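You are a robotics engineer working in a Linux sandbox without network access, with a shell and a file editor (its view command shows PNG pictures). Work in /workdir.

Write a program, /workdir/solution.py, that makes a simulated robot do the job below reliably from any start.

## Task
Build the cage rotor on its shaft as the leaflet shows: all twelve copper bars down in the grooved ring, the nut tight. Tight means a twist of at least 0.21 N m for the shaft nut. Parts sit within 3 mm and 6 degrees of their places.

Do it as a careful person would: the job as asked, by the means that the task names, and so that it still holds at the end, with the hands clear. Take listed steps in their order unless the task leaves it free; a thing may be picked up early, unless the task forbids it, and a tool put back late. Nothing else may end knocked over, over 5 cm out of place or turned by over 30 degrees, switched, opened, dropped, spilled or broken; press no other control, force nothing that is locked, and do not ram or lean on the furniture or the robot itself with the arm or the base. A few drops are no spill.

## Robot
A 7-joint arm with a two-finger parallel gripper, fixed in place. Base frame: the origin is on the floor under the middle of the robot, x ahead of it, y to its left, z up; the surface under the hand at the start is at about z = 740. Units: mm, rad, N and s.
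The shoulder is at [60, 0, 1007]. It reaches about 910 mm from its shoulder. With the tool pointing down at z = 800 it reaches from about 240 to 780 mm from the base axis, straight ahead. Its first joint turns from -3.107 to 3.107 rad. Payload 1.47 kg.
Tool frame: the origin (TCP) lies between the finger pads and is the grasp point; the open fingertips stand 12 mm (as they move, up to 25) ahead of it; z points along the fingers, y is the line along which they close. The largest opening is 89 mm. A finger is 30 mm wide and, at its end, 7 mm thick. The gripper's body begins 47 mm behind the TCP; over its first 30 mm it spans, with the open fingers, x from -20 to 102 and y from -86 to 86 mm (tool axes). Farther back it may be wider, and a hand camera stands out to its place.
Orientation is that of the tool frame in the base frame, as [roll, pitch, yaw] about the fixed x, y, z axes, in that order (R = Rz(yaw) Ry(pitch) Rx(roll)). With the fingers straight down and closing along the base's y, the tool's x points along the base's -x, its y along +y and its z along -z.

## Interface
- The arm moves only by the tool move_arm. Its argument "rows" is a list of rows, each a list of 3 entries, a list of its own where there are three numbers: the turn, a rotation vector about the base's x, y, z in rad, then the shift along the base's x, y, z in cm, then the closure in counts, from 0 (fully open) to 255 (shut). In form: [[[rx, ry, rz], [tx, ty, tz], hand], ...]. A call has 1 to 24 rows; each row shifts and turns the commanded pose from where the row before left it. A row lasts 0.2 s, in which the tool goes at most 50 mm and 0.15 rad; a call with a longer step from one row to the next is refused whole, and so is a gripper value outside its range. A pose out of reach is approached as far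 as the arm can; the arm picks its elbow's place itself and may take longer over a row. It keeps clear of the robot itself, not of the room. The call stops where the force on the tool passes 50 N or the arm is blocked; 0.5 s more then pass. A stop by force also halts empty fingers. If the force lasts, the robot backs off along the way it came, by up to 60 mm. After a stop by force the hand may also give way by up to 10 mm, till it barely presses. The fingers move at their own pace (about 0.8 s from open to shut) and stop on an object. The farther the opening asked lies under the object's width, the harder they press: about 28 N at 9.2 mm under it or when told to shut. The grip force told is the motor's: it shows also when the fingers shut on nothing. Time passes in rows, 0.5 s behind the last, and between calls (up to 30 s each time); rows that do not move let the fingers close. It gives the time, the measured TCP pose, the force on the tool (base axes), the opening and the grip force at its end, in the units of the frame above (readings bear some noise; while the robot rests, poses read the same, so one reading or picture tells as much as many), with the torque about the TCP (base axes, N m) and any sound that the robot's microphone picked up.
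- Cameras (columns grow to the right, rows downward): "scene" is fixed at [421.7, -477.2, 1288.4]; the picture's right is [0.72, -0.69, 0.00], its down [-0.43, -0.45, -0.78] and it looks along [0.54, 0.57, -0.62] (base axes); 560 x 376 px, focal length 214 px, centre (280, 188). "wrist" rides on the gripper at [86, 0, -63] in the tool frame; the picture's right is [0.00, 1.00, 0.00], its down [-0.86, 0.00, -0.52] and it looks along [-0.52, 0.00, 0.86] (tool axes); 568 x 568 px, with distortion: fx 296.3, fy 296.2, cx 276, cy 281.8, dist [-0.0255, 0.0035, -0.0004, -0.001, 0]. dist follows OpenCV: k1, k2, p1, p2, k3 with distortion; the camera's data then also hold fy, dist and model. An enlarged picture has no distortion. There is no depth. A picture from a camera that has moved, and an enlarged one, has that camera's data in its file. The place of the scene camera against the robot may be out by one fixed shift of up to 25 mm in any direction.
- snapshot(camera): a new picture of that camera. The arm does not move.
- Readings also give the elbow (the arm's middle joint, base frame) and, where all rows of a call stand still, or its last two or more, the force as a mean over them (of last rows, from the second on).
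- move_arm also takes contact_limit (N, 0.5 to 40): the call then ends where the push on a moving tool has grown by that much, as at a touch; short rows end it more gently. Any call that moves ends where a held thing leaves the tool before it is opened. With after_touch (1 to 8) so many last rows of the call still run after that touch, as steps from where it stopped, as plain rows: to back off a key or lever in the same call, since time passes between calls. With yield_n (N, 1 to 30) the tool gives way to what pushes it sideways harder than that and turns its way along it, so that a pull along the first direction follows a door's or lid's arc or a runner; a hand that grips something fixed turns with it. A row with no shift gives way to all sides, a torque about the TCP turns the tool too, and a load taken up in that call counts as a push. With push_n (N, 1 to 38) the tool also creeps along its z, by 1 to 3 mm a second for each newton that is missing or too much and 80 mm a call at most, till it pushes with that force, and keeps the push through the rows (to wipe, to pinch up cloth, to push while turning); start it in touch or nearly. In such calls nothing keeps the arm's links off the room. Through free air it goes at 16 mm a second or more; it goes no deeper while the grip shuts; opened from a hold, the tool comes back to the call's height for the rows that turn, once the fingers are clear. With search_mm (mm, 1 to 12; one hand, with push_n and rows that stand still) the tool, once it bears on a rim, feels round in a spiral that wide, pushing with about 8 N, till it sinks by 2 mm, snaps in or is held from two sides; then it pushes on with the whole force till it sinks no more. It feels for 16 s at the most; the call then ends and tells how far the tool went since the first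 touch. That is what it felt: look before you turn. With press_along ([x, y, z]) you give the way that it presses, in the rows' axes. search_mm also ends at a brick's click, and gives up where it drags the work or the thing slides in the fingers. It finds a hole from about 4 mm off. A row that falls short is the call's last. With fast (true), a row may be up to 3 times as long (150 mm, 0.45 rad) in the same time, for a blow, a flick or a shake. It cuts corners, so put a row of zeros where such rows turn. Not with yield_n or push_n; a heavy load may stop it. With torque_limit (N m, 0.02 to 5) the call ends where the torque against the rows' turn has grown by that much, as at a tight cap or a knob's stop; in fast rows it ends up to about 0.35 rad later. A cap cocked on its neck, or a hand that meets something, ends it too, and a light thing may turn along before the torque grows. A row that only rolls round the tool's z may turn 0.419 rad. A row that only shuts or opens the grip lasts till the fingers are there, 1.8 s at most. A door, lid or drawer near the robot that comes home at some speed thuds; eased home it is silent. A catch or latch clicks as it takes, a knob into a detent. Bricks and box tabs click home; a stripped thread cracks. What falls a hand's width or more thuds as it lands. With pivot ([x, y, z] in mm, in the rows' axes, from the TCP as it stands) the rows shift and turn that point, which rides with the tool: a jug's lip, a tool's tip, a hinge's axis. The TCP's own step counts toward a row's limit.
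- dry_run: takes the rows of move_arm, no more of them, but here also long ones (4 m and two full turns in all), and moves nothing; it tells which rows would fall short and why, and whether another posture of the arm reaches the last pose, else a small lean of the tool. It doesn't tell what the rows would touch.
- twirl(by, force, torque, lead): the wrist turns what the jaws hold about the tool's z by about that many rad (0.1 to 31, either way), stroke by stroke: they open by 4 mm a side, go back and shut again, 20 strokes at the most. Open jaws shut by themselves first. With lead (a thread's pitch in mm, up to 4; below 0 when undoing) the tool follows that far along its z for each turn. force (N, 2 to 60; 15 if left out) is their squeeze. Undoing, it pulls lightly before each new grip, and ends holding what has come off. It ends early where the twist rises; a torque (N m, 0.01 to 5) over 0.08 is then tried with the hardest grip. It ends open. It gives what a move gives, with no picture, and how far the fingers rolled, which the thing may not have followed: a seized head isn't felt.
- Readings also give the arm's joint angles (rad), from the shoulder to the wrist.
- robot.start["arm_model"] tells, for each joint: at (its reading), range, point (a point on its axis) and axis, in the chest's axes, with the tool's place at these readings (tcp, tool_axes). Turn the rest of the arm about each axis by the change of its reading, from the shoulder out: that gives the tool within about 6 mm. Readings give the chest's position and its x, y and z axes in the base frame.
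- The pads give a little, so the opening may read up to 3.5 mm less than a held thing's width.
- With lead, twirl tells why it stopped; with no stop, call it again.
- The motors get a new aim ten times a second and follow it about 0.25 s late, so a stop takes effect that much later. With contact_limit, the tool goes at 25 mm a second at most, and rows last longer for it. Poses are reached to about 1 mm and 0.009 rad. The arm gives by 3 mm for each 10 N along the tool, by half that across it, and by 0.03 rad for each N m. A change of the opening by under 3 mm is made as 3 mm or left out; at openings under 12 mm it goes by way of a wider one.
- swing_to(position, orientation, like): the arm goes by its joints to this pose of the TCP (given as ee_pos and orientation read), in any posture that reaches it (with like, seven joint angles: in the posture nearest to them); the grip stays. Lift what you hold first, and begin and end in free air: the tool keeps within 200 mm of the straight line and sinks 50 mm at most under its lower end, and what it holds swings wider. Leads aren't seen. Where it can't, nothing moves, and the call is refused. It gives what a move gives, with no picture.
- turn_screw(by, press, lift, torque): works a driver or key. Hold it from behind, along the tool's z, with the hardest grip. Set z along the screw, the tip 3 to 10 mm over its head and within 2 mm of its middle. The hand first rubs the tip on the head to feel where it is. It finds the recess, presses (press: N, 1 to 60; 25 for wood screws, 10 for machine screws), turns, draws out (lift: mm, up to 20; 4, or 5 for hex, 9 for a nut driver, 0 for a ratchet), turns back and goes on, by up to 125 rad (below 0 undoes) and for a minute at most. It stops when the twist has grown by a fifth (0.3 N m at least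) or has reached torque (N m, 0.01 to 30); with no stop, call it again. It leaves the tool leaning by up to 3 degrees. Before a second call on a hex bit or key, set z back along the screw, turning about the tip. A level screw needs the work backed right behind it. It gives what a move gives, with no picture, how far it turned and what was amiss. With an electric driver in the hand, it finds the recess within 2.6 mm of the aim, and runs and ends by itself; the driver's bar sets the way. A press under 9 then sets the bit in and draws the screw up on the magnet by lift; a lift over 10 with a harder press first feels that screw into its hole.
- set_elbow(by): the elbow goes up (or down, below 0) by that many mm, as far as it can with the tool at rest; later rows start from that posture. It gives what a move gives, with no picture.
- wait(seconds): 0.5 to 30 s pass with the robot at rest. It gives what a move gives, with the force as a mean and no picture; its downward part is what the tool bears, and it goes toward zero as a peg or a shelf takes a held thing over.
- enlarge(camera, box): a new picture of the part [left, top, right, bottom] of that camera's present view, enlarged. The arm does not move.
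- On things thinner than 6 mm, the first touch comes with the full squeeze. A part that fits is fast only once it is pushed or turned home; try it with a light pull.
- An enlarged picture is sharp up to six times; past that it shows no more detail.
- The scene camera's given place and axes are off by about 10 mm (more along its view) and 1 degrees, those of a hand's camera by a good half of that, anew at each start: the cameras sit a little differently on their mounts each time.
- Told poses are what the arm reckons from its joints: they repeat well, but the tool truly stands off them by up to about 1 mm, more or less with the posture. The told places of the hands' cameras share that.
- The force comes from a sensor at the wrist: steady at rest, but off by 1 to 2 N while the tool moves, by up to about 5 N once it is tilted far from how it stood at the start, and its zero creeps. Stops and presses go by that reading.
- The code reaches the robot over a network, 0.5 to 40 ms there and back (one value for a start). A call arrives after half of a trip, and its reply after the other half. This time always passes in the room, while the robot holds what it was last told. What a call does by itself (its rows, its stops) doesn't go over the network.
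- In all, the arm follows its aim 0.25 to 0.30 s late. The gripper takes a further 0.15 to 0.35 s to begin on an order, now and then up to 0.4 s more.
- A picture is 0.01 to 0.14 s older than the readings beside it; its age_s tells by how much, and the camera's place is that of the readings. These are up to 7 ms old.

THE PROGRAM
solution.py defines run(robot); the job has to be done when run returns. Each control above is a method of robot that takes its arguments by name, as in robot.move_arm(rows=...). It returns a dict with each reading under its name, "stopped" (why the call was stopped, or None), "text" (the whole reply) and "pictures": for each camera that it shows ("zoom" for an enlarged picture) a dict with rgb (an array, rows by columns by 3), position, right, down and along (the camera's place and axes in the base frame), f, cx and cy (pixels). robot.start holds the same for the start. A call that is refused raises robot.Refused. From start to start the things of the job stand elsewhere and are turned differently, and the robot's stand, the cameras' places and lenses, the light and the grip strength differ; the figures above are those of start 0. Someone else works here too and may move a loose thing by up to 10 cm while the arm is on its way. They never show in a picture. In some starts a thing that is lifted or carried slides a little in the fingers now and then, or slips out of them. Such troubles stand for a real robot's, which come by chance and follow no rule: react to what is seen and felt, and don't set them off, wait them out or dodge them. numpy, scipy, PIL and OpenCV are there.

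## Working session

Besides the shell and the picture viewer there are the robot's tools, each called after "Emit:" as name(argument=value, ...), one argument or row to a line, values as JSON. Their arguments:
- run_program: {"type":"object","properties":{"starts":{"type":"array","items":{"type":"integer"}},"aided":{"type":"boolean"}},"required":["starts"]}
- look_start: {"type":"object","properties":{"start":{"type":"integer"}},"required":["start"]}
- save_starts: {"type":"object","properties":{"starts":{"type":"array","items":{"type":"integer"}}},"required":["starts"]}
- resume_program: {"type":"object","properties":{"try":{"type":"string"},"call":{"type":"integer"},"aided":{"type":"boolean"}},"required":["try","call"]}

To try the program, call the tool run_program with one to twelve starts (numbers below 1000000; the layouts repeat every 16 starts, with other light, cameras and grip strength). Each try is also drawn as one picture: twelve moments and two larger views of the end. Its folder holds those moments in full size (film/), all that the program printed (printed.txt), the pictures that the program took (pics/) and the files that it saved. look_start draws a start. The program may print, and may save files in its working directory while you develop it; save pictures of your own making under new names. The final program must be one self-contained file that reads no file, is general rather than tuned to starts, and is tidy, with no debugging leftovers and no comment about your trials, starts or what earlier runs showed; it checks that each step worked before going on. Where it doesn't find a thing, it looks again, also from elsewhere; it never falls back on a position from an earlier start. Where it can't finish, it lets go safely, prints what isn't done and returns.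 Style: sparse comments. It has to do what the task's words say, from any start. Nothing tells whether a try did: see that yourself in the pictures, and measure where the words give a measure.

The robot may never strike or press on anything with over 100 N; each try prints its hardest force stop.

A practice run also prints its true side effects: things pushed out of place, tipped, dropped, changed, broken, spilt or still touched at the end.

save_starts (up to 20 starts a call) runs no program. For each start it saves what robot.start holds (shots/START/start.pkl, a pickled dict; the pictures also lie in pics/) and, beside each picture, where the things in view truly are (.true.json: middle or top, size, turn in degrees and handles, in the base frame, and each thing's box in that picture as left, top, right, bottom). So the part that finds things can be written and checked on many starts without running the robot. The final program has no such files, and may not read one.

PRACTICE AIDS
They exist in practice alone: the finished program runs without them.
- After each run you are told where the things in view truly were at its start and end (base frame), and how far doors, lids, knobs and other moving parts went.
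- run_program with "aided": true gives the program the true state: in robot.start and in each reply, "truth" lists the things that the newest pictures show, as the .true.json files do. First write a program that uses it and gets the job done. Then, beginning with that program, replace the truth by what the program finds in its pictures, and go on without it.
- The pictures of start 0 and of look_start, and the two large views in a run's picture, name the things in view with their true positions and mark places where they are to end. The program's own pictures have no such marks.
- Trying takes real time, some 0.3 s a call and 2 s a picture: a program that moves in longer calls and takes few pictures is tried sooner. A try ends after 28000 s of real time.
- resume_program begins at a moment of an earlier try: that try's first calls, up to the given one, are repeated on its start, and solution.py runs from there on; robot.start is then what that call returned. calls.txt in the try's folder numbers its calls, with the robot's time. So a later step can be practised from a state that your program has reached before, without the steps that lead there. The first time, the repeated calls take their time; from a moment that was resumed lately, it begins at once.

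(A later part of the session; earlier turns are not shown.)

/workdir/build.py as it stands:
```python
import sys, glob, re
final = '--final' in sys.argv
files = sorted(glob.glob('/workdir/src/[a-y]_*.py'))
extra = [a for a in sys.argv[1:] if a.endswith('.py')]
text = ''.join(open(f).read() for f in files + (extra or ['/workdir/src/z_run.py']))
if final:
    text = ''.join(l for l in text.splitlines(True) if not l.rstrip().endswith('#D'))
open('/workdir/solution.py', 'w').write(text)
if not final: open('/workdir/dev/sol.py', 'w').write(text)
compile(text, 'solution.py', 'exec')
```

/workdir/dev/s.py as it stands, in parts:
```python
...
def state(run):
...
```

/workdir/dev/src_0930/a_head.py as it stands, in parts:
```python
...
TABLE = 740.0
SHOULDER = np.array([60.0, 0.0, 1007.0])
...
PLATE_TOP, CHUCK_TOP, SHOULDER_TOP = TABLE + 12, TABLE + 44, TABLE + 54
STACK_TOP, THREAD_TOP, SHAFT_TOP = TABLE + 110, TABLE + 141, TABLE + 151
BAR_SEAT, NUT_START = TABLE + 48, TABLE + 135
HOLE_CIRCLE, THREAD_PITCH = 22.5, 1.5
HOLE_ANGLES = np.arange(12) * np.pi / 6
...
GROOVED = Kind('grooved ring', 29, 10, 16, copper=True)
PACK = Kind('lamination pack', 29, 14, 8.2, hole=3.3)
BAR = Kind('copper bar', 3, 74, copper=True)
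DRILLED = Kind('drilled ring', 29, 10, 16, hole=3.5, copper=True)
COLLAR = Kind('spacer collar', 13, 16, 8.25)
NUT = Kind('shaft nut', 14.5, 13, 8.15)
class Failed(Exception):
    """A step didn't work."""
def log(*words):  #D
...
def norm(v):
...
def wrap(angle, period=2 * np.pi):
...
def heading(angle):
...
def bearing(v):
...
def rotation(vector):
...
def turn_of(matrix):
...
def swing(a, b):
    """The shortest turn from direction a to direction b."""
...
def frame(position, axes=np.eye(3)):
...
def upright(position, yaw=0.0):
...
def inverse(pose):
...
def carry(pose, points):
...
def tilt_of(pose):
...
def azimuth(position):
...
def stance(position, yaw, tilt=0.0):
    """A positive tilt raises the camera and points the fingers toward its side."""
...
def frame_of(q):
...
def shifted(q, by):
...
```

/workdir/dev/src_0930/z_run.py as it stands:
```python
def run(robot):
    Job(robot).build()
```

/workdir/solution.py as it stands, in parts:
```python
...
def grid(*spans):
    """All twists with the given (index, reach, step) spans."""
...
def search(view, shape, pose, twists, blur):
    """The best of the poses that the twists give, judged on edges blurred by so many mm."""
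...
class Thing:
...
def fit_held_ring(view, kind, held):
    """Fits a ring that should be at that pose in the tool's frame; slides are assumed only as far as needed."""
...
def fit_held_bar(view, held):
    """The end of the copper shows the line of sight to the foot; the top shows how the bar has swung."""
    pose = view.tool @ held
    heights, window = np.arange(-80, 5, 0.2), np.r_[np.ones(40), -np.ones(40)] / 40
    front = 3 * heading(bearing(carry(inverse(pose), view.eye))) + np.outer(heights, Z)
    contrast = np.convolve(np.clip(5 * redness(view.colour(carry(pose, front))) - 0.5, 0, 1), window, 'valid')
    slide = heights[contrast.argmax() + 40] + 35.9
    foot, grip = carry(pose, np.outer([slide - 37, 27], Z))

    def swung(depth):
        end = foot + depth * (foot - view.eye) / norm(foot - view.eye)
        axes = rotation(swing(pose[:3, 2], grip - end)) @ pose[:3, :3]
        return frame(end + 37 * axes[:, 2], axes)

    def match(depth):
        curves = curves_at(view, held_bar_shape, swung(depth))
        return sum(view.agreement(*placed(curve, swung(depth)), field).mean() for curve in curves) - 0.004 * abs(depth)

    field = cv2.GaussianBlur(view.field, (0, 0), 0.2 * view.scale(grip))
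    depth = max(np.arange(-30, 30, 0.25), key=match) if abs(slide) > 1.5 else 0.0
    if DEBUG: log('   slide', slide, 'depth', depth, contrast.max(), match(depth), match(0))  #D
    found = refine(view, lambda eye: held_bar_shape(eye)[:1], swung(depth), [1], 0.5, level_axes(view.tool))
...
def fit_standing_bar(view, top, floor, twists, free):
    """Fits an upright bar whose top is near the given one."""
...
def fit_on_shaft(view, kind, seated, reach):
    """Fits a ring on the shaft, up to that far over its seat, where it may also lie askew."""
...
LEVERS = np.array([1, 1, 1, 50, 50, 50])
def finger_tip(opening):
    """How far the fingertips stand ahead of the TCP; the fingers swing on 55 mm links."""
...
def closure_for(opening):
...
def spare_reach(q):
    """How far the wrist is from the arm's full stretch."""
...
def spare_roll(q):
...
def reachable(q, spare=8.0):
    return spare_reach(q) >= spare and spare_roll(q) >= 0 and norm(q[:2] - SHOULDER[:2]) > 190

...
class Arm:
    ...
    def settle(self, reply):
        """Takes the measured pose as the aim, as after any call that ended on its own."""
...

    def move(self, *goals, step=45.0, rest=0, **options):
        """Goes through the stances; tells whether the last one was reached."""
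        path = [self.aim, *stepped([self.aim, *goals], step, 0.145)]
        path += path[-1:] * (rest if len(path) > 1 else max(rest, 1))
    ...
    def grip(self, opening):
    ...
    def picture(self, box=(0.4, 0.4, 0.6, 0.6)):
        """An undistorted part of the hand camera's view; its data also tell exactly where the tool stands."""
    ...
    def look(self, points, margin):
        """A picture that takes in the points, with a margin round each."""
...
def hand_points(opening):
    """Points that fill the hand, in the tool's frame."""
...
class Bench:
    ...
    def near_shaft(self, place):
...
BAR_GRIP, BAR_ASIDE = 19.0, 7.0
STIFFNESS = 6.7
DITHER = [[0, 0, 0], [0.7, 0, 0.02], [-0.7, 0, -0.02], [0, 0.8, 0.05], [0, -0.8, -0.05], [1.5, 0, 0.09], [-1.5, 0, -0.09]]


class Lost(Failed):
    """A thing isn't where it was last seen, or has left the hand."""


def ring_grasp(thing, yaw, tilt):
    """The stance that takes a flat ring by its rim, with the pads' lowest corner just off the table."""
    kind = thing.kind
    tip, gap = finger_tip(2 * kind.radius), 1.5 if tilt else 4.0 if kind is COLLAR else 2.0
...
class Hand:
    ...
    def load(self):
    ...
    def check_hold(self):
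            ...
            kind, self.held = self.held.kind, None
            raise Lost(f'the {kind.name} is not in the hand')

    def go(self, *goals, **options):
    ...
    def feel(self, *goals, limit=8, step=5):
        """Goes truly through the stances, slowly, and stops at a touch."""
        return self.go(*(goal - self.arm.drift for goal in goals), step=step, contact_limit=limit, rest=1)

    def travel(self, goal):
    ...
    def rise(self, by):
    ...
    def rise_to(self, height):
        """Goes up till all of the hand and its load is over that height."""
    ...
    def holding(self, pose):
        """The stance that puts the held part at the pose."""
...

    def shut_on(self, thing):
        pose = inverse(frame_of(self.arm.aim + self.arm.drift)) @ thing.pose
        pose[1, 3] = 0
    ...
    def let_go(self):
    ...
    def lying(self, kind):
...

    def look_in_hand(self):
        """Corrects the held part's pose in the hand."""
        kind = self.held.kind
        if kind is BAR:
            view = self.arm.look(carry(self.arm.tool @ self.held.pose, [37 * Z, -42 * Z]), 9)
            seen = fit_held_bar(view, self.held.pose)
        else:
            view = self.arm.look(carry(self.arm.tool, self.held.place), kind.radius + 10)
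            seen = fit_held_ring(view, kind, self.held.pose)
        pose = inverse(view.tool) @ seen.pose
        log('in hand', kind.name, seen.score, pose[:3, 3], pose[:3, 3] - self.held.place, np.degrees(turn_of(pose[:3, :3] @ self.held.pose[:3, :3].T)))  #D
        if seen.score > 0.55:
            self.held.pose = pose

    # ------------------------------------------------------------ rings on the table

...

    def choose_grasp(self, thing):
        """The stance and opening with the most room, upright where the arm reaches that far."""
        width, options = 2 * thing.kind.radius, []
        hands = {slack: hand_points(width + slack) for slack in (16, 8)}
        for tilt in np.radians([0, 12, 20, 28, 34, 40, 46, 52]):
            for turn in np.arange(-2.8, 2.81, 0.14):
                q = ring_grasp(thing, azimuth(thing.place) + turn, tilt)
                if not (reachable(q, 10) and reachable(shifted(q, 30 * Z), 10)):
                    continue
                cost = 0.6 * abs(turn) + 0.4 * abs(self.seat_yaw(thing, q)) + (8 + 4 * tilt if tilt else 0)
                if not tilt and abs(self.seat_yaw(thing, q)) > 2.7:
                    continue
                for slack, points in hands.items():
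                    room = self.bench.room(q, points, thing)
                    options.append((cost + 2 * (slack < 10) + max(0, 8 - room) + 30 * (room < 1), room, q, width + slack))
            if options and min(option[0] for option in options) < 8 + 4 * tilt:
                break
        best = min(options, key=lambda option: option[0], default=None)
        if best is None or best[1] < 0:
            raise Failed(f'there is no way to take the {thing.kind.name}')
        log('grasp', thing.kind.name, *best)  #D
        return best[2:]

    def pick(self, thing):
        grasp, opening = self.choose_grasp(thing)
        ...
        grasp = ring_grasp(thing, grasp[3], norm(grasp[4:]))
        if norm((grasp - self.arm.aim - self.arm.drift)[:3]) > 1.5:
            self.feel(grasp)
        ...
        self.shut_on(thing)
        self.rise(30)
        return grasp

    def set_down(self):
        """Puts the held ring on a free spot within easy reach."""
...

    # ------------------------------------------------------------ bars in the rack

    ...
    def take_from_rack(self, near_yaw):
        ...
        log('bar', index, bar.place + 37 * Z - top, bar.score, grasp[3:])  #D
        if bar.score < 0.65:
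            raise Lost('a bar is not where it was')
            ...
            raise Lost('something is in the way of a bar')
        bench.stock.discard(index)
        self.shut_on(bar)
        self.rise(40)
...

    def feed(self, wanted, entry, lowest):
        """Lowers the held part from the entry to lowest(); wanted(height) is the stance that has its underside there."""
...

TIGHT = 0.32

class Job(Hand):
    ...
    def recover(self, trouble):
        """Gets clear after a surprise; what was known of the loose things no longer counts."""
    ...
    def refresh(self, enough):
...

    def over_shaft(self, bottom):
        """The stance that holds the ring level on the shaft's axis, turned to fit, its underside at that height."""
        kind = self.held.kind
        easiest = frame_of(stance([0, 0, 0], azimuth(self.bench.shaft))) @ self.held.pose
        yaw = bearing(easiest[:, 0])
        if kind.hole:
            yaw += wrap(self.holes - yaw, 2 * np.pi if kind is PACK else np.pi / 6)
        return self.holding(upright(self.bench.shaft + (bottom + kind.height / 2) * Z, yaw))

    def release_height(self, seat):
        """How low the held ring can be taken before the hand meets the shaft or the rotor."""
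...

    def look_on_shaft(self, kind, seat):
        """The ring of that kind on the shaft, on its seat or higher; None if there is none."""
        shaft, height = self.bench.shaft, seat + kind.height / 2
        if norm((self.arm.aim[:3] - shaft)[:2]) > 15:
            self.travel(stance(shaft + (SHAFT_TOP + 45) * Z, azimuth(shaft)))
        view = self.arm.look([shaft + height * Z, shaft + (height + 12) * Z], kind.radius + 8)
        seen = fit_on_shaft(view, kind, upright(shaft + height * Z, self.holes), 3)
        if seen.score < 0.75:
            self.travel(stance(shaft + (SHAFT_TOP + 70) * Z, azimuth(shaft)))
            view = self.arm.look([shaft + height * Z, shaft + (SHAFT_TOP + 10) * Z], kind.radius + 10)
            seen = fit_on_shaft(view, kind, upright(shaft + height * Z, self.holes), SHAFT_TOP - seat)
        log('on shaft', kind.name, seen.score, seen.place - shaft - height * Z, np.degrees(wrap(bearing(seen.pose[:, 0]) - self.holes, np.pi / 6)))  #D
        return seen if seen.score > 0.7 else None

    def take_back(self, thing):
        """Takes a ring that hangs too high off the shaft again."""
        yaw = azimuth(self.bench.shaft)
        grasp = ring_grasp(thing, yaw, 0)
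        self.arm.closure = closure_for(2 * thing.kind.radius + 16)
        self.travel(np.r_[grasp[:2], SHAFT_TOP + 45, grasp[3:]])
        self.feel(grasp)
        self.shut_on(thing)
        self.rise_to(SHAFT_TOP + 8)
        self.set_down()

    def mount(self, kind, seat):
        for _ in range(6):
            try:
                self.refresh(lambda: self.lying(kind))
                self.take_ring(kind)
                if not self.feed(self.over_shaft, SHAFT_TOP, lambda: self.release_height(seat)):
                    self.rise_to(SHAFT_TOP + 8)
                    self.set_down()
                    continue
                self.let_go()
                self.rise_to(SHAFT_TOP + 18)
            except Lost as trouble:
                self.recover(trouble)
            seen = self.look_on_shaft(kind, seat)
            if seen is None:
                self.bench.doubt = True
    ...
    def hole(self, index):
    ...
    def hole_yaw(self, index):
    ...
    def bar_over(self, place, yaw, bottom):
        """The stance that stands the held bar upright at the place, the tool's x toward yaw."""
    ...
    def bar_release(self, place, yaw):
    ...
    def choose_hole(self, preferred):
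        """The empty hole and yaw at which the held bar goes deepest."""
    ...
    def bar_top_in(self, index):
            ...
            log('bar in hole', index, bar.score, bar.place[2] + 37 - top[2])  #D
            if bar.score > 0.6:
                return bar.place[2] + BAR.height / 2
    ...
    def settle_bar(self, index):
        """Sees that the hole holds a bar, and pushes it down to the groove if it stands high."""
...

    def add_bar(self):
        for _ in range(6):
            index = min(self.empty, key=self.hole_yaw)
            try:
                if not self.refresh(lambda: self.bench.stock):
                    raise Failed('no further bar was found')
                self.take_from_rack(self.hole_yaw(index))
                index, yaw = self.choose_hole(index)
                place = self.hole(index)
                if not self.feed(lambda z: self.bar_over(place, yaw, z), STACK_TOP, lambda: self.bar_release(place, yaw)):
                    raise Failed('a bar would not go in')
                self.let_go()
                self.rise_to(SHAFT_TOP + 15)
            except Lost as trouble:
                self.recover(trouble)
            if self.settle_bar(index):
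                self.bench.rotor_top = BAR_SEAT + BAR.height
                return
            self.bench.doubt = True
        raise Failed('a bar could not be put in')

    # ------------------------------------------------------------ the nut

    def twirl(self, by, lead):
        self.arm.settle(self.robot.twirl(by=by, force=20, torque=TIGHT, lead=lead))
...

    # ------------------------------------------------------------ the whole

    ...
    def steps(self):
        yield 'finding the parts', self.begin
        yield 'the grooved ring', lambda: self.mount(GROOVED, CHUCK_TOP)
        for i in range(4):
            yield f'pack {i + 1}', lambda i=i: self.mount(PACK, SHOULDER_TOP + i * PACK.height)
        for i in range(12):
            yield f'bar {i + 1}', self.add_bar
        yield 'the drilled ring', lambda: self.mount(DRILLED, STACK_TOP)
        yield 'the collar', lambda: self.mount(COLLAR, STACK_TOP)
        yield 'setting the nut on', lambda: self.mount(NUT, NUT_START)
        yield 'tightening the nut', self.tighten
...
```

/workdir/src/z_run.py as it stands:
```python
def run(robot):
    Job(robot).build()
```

```bash
cd /workdir; cat > dev/ed.py <<'E'
def sub(path, old, new, count=1):
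    t=open(path).read(); assert t.count(old)>=1, (path, old); open(path,'w').write(t.replace(old,new) if count==0 else t.replace(old,new,count))
def cut(path, start, end, new):
    t=open(path).read(); a=t.index(start); b=t.index(end,a); open(path,'w').write(t[:a]+new+t[b:])
C,A,R,F,G=('/workdir/src/'+n+'.py' for n in ('c_find','d_arm','e_room','f_job','g_build'))
H,V='/workdir/src/a_head.py','/workdir/src/b_view.py'
E
cd dev; python3 - <<'E'
from ed import *
sub(C,"depth = max(np.arange(-30, 30, 0.25), key=match) if abs(slide) > 1.5 else 0.0","depth = max(np.linspace(-1, 1, 161) * min(30, 4 + 3 * abs(slide)), key=match)")
sub(F,'''class Lost(Failed):
    """A thing isn't where it was last seen, or has left the hand."""
''','''class Lost(Failed):
    """A thing isn't where it was last seen."""


class Slipped(Lost):
    """A thing has left the hand."""
''')
sub(F,"STIFFNESS = 6.7\n","STIFFNESS = 6.7\nPAST_SHAFT = np.radians(36)  # at this tilt the shaft passes between the palm and the camera\n")
sub(F,"raise Lost(f'the {kind.name} is not in the hand')","raise Slipped(f'the {kind.name} is not in the hand')")
sub(F,'''        """Goes truly through the stances, slowly, and stops at a touch."""
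        return self.go(*(goal - self.arm.drift for goal in goals), step=step, contact_limit=limit, rest=1)''','''        """Goes slowly through the stances and stops at a touch."""
        return self.go(*goals, step=step, contact_limit=limit, rest=1)''')
sub(F,'''    def shut_on(self, thing):
        pose = inverse(frame_of(self.arm.aim + self.arm.drift)) @ thing.pose''','''    def levelled(self, yaw):
        """The held ring's axes when it is level and the tool's x points toward yaw."""
        axes = (frame_of(np.r_[0, 0, 0, yaw, 0, 0]) @ self.held.pose)[:3, :3]
        return rotation(swing(axes[:, 2], Z)) @ axes

    def shut_on(self, thing):
        pose = inverse(frame_of(self.arm.aim)) @ thing.pose''')
cut(F,"    def look_in_hand","    # ------------------------------------------------------------ rings on the table",'''    def look_in_hand(self):
        """Corrects the held part's pose in the hand."""
        kind, expected = self.held.kind, self.arm.tool @ self.held.pose
        if kind is BAR:
            view = self.arm.look(carry(expected, [40 * Z, -60 * Z]), 9)
            seen = fit_held_bar(view, self.held.pose)
        else:
            view = self.arm.look(expected[:3, 3], kind.radius + 12)
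            seen = fit_held_ring(view, kind, self.held.pose)
        pose = inverse(view.tool) @ seen.pose
        log('in hand', kind.name, seen.score, pose[:3, 3], pose[:3, 3] - self.held.place, np.degrees(turn_of(pose[:3, :3] @ self.held.pose[:3, :3].T)), 'SLIDE' * (norm(pose[:3, 3] - self.held.place) > 2.5))  #D
        if seen.score > 0.55:
            self.held.pose = pose

''')
cut(F,"    def choose_grasp","    def pick(",'''    def choose_grasp(self, thing):
        """The stance and opening with the most room; with the tilt that the shaft asks for, if the arm can."""
        width, options = 2 * thing.kind.radius, []
        hands = {slack: hand_points(width + slack) for slack in (16, 8)}
        for rank, tilt in enumerate([seat_tilt(thing.kind), *np.radians([0, 12, 20, 28, 34, 40, 46, 52])]):
            detour = 8 + 4 * tilt if rank else 0
            if options and min(option[0] for option in options) < detour:
                break
            for turn in np.arange(-2.8, 2.81, 0.14):
                q = ring_grasp(thing, azimuth(thing.place) + turn, tilt)
                seat_yaw = abs(self.seat_yaw(thing, q))
                if reachable(q, 10) and reachable(shifted(q, 30 * Z), 10) and (tilt or seat_yaw < 2.7):
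                    for slack, points in hands.items():
                        room = self.bench.room(q, points, thing)
                        cost = detour + 0.6 * abs(turn) + 0.4 * seat_yaw + 2 * (slack < 10) + max(0, 8 - room)
                        options.append((cost + 30 * (room < 1), room, q, width + slack))
        best = min(options, key=lambda option: option[0], default=None)
        if best is None or best[1] < 0:
            raise Failed(f'there is no way to take the {thing.kind.name}')
        log('grasp', thing.kind.name, *best)  #D
        return best[2:]

''')
sub(F,"def ring_grasp(",'''def seat_tilt(kind):
    """The grooved ring has no guide on its way down, so it is carried all the way."""
    return PAST_SHAFT if kind is GROOVED else 0.0


def ring_grasp(''')
sub(F,"(grasp - self.arm.aim - self.arm.drift)","(grasp - self.arm.aim)")
sub(F,'''        self.rise(30)
        return grasp
''','''        self.rise(30)
        return norm(grasp[4:])
''')
cut(F,"    def set_down","    # ------------------------------------------------------------ bars in the rack",'''    def free_spots(self, radius):
        """Places on the table within easy reach, the near and roomy ones first."""
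        spots = []
        for distance, angle in itertools.product(np.arange(440, 660, 25), np.arange(-0.9, 0.7, 0.06)):
            place = np.r_[SHOULDER[:2], TABLE] + distance * heading(angle)
            room = self.bench.distance(np.array([place + 5 * Z, place + 60 * Z]))
            if room > radius + 25 and self.bench.near_shaft(place):
                spots.append((norm((place - self.arm.aim[:3])[:2]) + 6 * max(0, 110 - room), place))
        return [place for _, place in sorted(spots, key=lambda spot: spot[0])]

    def set_down(self):
        """Puts the held ring on a free spot."""
        kind = self.held.kind
        self.look_in_hand()
        for place in self.free_spots(kind.radius):
            pose = frame(place + kind.height / 2 * Z, self.levelled(azimuth(place)))
            q = self.holding(pose)
            if reachable(q) and self.bench.room(q, hand_points(2 * kind.radius + 10)) > 12:
                break
        else:
            raise Failed('there is no free spot on the table')
        self.travel(shifted(q, 25 * Z))
        self.feel(shifted(q, -2 * Z), limit=4, step=3)
        self.let_go()
        self.bench.loose.append(Thing(kind, pose))
        self.rise(40)
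        return self.bench.loose[-1]

    def take_ring(self, kind):
        """Takes a part of the kind as the shaft asks for, by way of a better spot if need be."""
        if not self.lying(kind):
            raise Failed(f'no {kind.name} was found')
        thing = min(self.lying(kind), key=lambda t: norm(t.place[:2] - SHOULDER[:2]) + 2000 * (1 - t.score))
        for _ in range(3):
            if abs(self.pick(thing) - seat_tilt(kind)) < 0.01:
                return
            thing = self.set_down()
        raise Failed(f'the {kind.name} cannot be taken the right way')

''')
sub(F,"if bar.score < 0.65:","if bar.score < 0.5:")
sub(F,'''        bench.stock.discard(index)
        self.shut_on(bar)''','''        self.arm.picture()
        bench.stock.discard(index)
        self.shut_on(bar)''')
t=open(F).read(); a=t.index("    def feed(")
open(F,'w').write(t[:a]+'''    def feed(self, wanted, entry, engaged, lowest):
        """Lowers the held part from the entry to lowest(), or till it binds under the height where it is engaged.

        wanted(height) is the stance that has the part's underside there. Tells whether it went in.
        """
        def bottom():
            return entry + (self.arm.aim - wanted(entry))[2]

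        self.travel(wanted(entry + 18))
        self.look_in_hand()
        self.go(wanted(entry + 4), rest=1)
        free, deepest, tries = self.arm.force, np.inf, 0
        while tries < len(DITHER):
            if self.held.kind is not BAR or bottom() > entry:
                self.look_in_hand()
            else:
                self.arm.picture()
            floor, (along, across, turn) = lowest(), DITHER[tries]
            goal = floor if bottom() < floor + 60 else bottom() - 42
            give = (self.arm.force - free) * [1, 1, 0] / STIFFNESS
            aside = np.r_[give + rotation(self.arm.aim[3] * Z) @ [along, across, 0], turn * bool(self.held.kind.hole), 0, 0]
            log('   feed from', bottom(), 'to', goal, 'fix', (wanted(bottom()) - self.arm.aim) * LEVERS, 'aside', aside)  #D
            if self.feel(wanted(bottom()) + aside, wanted(goal) + aside, step=4) and goal > floor:
                continue
            if bottom() < max(floor + 2, engaged):
                return True
            log('TOUCH at', bottom(), self.arm.force - free)  #D
            tries = 0 if bottom() + 3 < deepest < np.inf else tries + 1
            deepest = min(deepest, bottom())
            self.rise(3)
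        return False


''')
cut(G,"    def over_shaft","    def release_height",'''    def over_shaft(self, bottom):
        """The stance that holds the ring level on the shaft's axis, turned to fit, its underside at that height."""
        kind, yaw = self.held.kind, bearing(self.levelled(azimuth(self.bench.shaft))[:, 0])
        if kind.hole:
            yaw += wrap(self.holes - yaw, 2 * np.pi if kind is PACK else np.pi / 6)
        return self.holding(upright(self.bench.shaft + (bottom + kind.height / 2) * Z, yaw))

''')
cut(G,"    def look_on_shaft","    # ------------------------------------------------------------ bars",'''    def look_on_shaft(self, kind, seat):
        """The ring of that kind on the shaft, on its seat or higher; None if there is none."""
        shaft = self.bench.shaft
        seated = upright(shaft + (seat + kind.height / 2) * Z, self.holes)
        if norm((self.arm.aim[:3] - shaft)[:2]) > 15 or norm(self.arm.aim[4:]) > 0.2:
            self.travel(stance(shaft + (SHAFT_TOP + 45) * Z, azimuth(shaft)))
        view = self.arm.look(carry(seated, [0 * Z, 12 * Z]), kind.radius + 8)
        seen = fit_on_shaft(view, kind, seated, 3)
        if seen.score < 0.75:
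            self.travel(stance(shaft + (SHAFT_TOP + 70) * Z, azimuth(shaft)))
            view = self.arm.look([seated[:3, 3], shaft + (SHAFT_TOP + 10) * Z], kind.radius + 10)
            seen = max((fit_on_shaft(view, kind, seated, reach) for reach in (3, SHAFT_TOP - seat)),
                       key=lambda fit: fit.score * (fit.place[2] > seated[2, 3] - 3))
        log('on shaft', kind.name, seen.score, seen.place - seated[:3, 3], np.degrees(wrap(bearing(seen.pose[:, 0]) - self.holes, np.pi / 6)))  #D
        return seen if seen.score > 0.72 and seen.place[2] > seated[2, 3] - 3 else None

    def take_back(self, thing):
        """Takes a ring that hangs too high or askew off the shaft again."""
        grasp = ring_grasp(thing, azimuth(self.bench.shaft), PAST_SHAFT)
        self.arm.closure = closure_for(2 * thing.kind.radius + 16)
        self.travel(np.r_[grasp[:2], SHAFT_TOP + 45, grasp[3:]])
        self.feel(grasp)
        self.shut_on(thing)
        self.rise_to(SHAFT_TOP + 8)
        self.set_down()

    def put_on(self, kind, seat, engaged):
        self.take_ring(kind)
        if self.feed(self.over_shaft, SHAFT_TOP, engaged, lambda: self.release_height(seat)):
            self.let_go()
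            self.rise_to(SHAFT_TOP + 18)
            return True
        self.rise_to(SHAFT_TOP + 8)
        self.set_down()
        return False

    def mount(self, kind, seat, engaged):
        for _ in range(8):
            try:
                self.refresh(lambda: self.lying(kind))
                if not self.put_on(kind, seat, engaged):
                    continue
            except Lost as trouble:
                self.recover(trouble)
                if not isinstance(trouble, Slipped):
                    continue
            seen = self.look_on_shaft(kind, seat)
            if seen is None:
                self.bench.doubt = True
            elif norm(seen.place - self.bench.shaft - (seat + kind.height / 2) * Z) < 2.7 and tilt_of(seen.pose) < 0.06:
                self.bench.rotor_top = max(self.bench.rotor_top, seat + kind.height)
                if kind is PACK:
                    self.holes += wrap(bearing(seen.pose[:, 0]) - self.holes, np.pi / 6) / 2
                return
            else:
                self.take_back(seen)
        raise Failed(f'the {kind.name} would not go on')

''')
sub(G,"if bar.score > 0.6:","if bar.score > 0.5:")
cut(G,"    def add_bar","    # ------------------------------------------------------------ the nut",'''    def add_bar(self):
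        for _ in range(8):
            index = min(self.empty, key=self.hole_yaw)
            try:
                if not self.refresh(lambda: self.bench.stock):
                    raise Failed('no further bar was found')
                self.take_from_rack(self.hole_yaw(index))
                index, yaw = self.choose_hole(index)
                place = self.hole(index)
                if not self.feed(lambda z: self.bar_over(place, yaw, z), STACK_TOP, STACK_TOP - 12, lambda: self.bar_release(place, yaw)):
                    raise Failed('a bar would not go in')
                self.let_go()
                self.rise_to(SHAFT_TOP + 15)
            except Lost as trouble:
                self.recover(trouble)
                if not isinstance(trouble, Slipped):
                    continue
            if self.settle_bar(index):
                self.bench.rotor_top = BAR_SEAT + BAR.height
                return
            self.bench.doubt = True
        raise Failed('a bar could not be put in')

''')
cut(G,"    def twirl","    # ------------------------------------------------------------ the whole",'''    def twirl(self, by):
        """Turns the nut; tells whether the twist rose."""
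        self.arm.settle(self.robot.twirl(by=by, force=20, torque=AIMED_TWIST, lead=np.sign(by) * THREAD_PITCH))
        self.arm.calls += 1  #D
        log(f'  #{self.arm.calls} twirl', by, self.arm.reply['time'], self.arm.aim, self.arm.reply['fingers rolled'], self.arm.reply['stopped'], self.arm.reply['text'][-200:].split('strokes')[-1])  #D
        self.arm.closure = closure_for(self.arm.opening)
        return 'twist' in (self.arm.reply['stopped'] or '')

    def twist(self):
        """Grips the nut hard and turns it on slowly; gives the twist that it then bears."""
        free = self.arm.reply['moment'][2]
        self.arm.grip(0)
        self.arm.move(self.arm.aim - [0, 0, 0, 0.8, 0, 0], turn=0.02, torque_limit=AIMED_TWIST)
        twist = self.arm.reply['moment'][2] - free
        log('twist', twist, self.arm.reply['moment'], self.arm.reply['stopped'])  #D
        self.arm.grip(2 * NUT.radius + 10)
        return twist

    def reach_nut(self, seat):
        """Brings the open fingers round the nut; gives how far it still has to go."""
        shaft = self.bench.shaft
        self.arm.closure = closure_for(2 * NUT.radius + 10)
        self.travel(stance(shaft + (SHAFT_TOP + 45) * Z, azimuth(shaft)))
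        nut = self.look_on_shaft(NUT, seat)
        if nut is None:
            raise Failed('the nut is not on the shaft')
        bottom = max(seat, nut.place[2] - NUT.height / 2)
        grasp = stance(shaft + (bottom + 0.5 + finger_tip(2 * NUT.radius)) * Z, azimuth(shaft))
        self.feel(shifted(grasp, 15 * Z), grasp)
        self.arm.picture()
        self.feel(grasp)
        return bottom - seat

    def tighten(self):
        seat, stuck = STACK_TOP + COLLAR.height, False
        for _ in range(10):
            gap = self.reach_nut(seat)
            if gap > 2.5 and stuck:
                self.twirl(-2 - (NUT_START - seat - gap) / THREAD_PITCH * 2 * np.pi)
                stuck = False
            elif gap < 2.5 and self.twist() > TIGHT + 0.02:
                return
            else:
                stuck = self.twirl(min(24, 3 + gap / THREAD_PITCH * 2 * np.pi))
            self.rise_to(SHAFT_TOP + 18)
        raise Failed('the nut did not come tight')

''')
sub(G,"TIGHT = 0.32","TIGHT, AIMED_TWIST = 0.21, 0.28")
sub(G,"self.mount(GROOVED, CHUCK_TOP)","self.mount(GROOVED, CHUCK_TOP, SHOULDER_TOP - 4)")
sub(G,"self.mount(PACK, SHOULDER_TOP + i * PACK.height)","self.mount(PACK, SHOULDER_TOP + i * PACK.height, STACK_TOP - 5)")
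sub(G,"self.mount(DRILLED, STACK_TOP)","self.mount(DRILLED, STACK_TOP, STACK_TOP + 8)")
sub(G,"self.mount(COLLAR, STACK_TOP)","self.mount(COLLAR, STACK_TOP, STACK_TOP + 6)")
sub(G,"self.mount(NUT, NUT_START)","self.mount(NUT, NUT_START, NUT_START + 3)")
sub(A,"def move(self, *goals, step=45.0, rest=0, **options):","def move(self, *goals, step=45.0, turn=0.145, rest=0, **options):")
sub(A,"step, 0.145)]","step, turn)]")
sub(A,'''    return spare_reach(q) >= spare and spare_roll(q) >= 0 and norm(q[:2] - SHOULDER[:2]) > 190''','''    flange = carry(frame_of(q), -247 * Z)
    return spare_reach(q) >= spare and spare_roll(q) >= 0 and norm((flange - SHOULDER)[:2]) > 210''')
E
cd ..; grep -n drift src/*.py; python3 build.py; python3 -m pyflakes solution.py 2>/dev/null; cd dev; cat > t3.py <<'E'
from s import *
for run in ('010_start1','010_start2'):
    L=open(f'/workdir/runs/{run}/log.txt').read().split('\n')
    cam,m,shaft,_=state(run)
    fs=sorted(glob.glob(f'/workdir/runs/{run}/state_*.pkl'),key=lambda f:int(f[:-4].split('_')[-1]))
    holes=pickle.load(open(fs[7],'rb'))['holes']
    for i,l in enumerate(L):
        if l.startswith('bar in hole'):
            n=int(re.search(r'#(\d+)',L[i-1]).group(1)); index=int(l.split()[3]); v=view(run,n)
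            top=shaft+22.5*heading(holes+HOLE_ANGLES[index])+862*Z
            out=[]
            for reach in (4,62):
                b=fit_standing_bar(v, top + (reach / 2 - 1) * Z, STACK_TOP, grid((2, reach / 2 + 1, 0.4)), [1, 2]); out+=[round(b.score,2),round(b.place[2]+37-862,1)]
            print(run,n,l,'|',*out)
E
python3 t3.py
```

```text
src/d_arm.py:115:        drift = stance_of(view.tool, self.aim[3]) - self.aim  #D
src/d_arm.py:119:        log(f'  #{self.calls} pic drift', drift * [1, 1, 1, 100, 100, 100])  #D
010_start1 115 bar in hole 0 0.917 0.162 | 0.96 0.2 0.96 0.2
010_start1 129 bar in hole 1 0.944 0.177 | 0.97 0.2 0.97 0.2
010_start1 134 bar in hole 2 0.06 4.172 | 0.07 4.2 0.1 24.0
010_start1 136 bar in hole 2 0.153 37.327 | 0.05 3.2 0.16 37.3
010_start2 153 bar in hole 0 0.917 0.537 | 0.96 0.5 0.96 0.5
010_start2 167 bar in hole 1 0.96 0.449 | 0.97 0.4 0.97 0.4
010_start2 181 bar in hole 2 0.944 -0.008 | 0.97 -0.0 0.97 -0.0
010_start2 195 bar in hole 3 0.972 0.432 | 0.99 0.4 0.99 0.4
010_start2 215 bar in hole 4 0.944 0.632 | 0.97 0.6 0.97 0.6
010_start2 235 bar in hole 5 0.917 0.315 | 0.96 0.3 0.96 0.3
010_start2 249 bar in hole 6 0.972 0.191 | 0.99 0.2 0.99 0.2
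010_start2 263 bar in hole 7 0.917 0.042 | 0.96 0.0 0.96 0.0
010_start2 280 bar in hole 8 0.889 0.644 | 0.94 0.6 0.94 0.6
010_start2 294 bar in hole 9 0.889 0.875 | 0.94 0.9 0.94 0.9
010_start2 308 bar in hole 10 0.889 0.622 | 0.94 0.6 0.94 0.6
010_start2 322 bar in hole 11 0.889 1.053 | 0.94 1.1 0.94 1.1
```

```bash
cd /workdir; sed -i "s/twist = self.arm.reply\['moment'\]\[2\] - free/twist = abs(self.arm.reply['moment'][2] - free)/" src/g_build.py; python3 build.py
```

```text
(no output)
```

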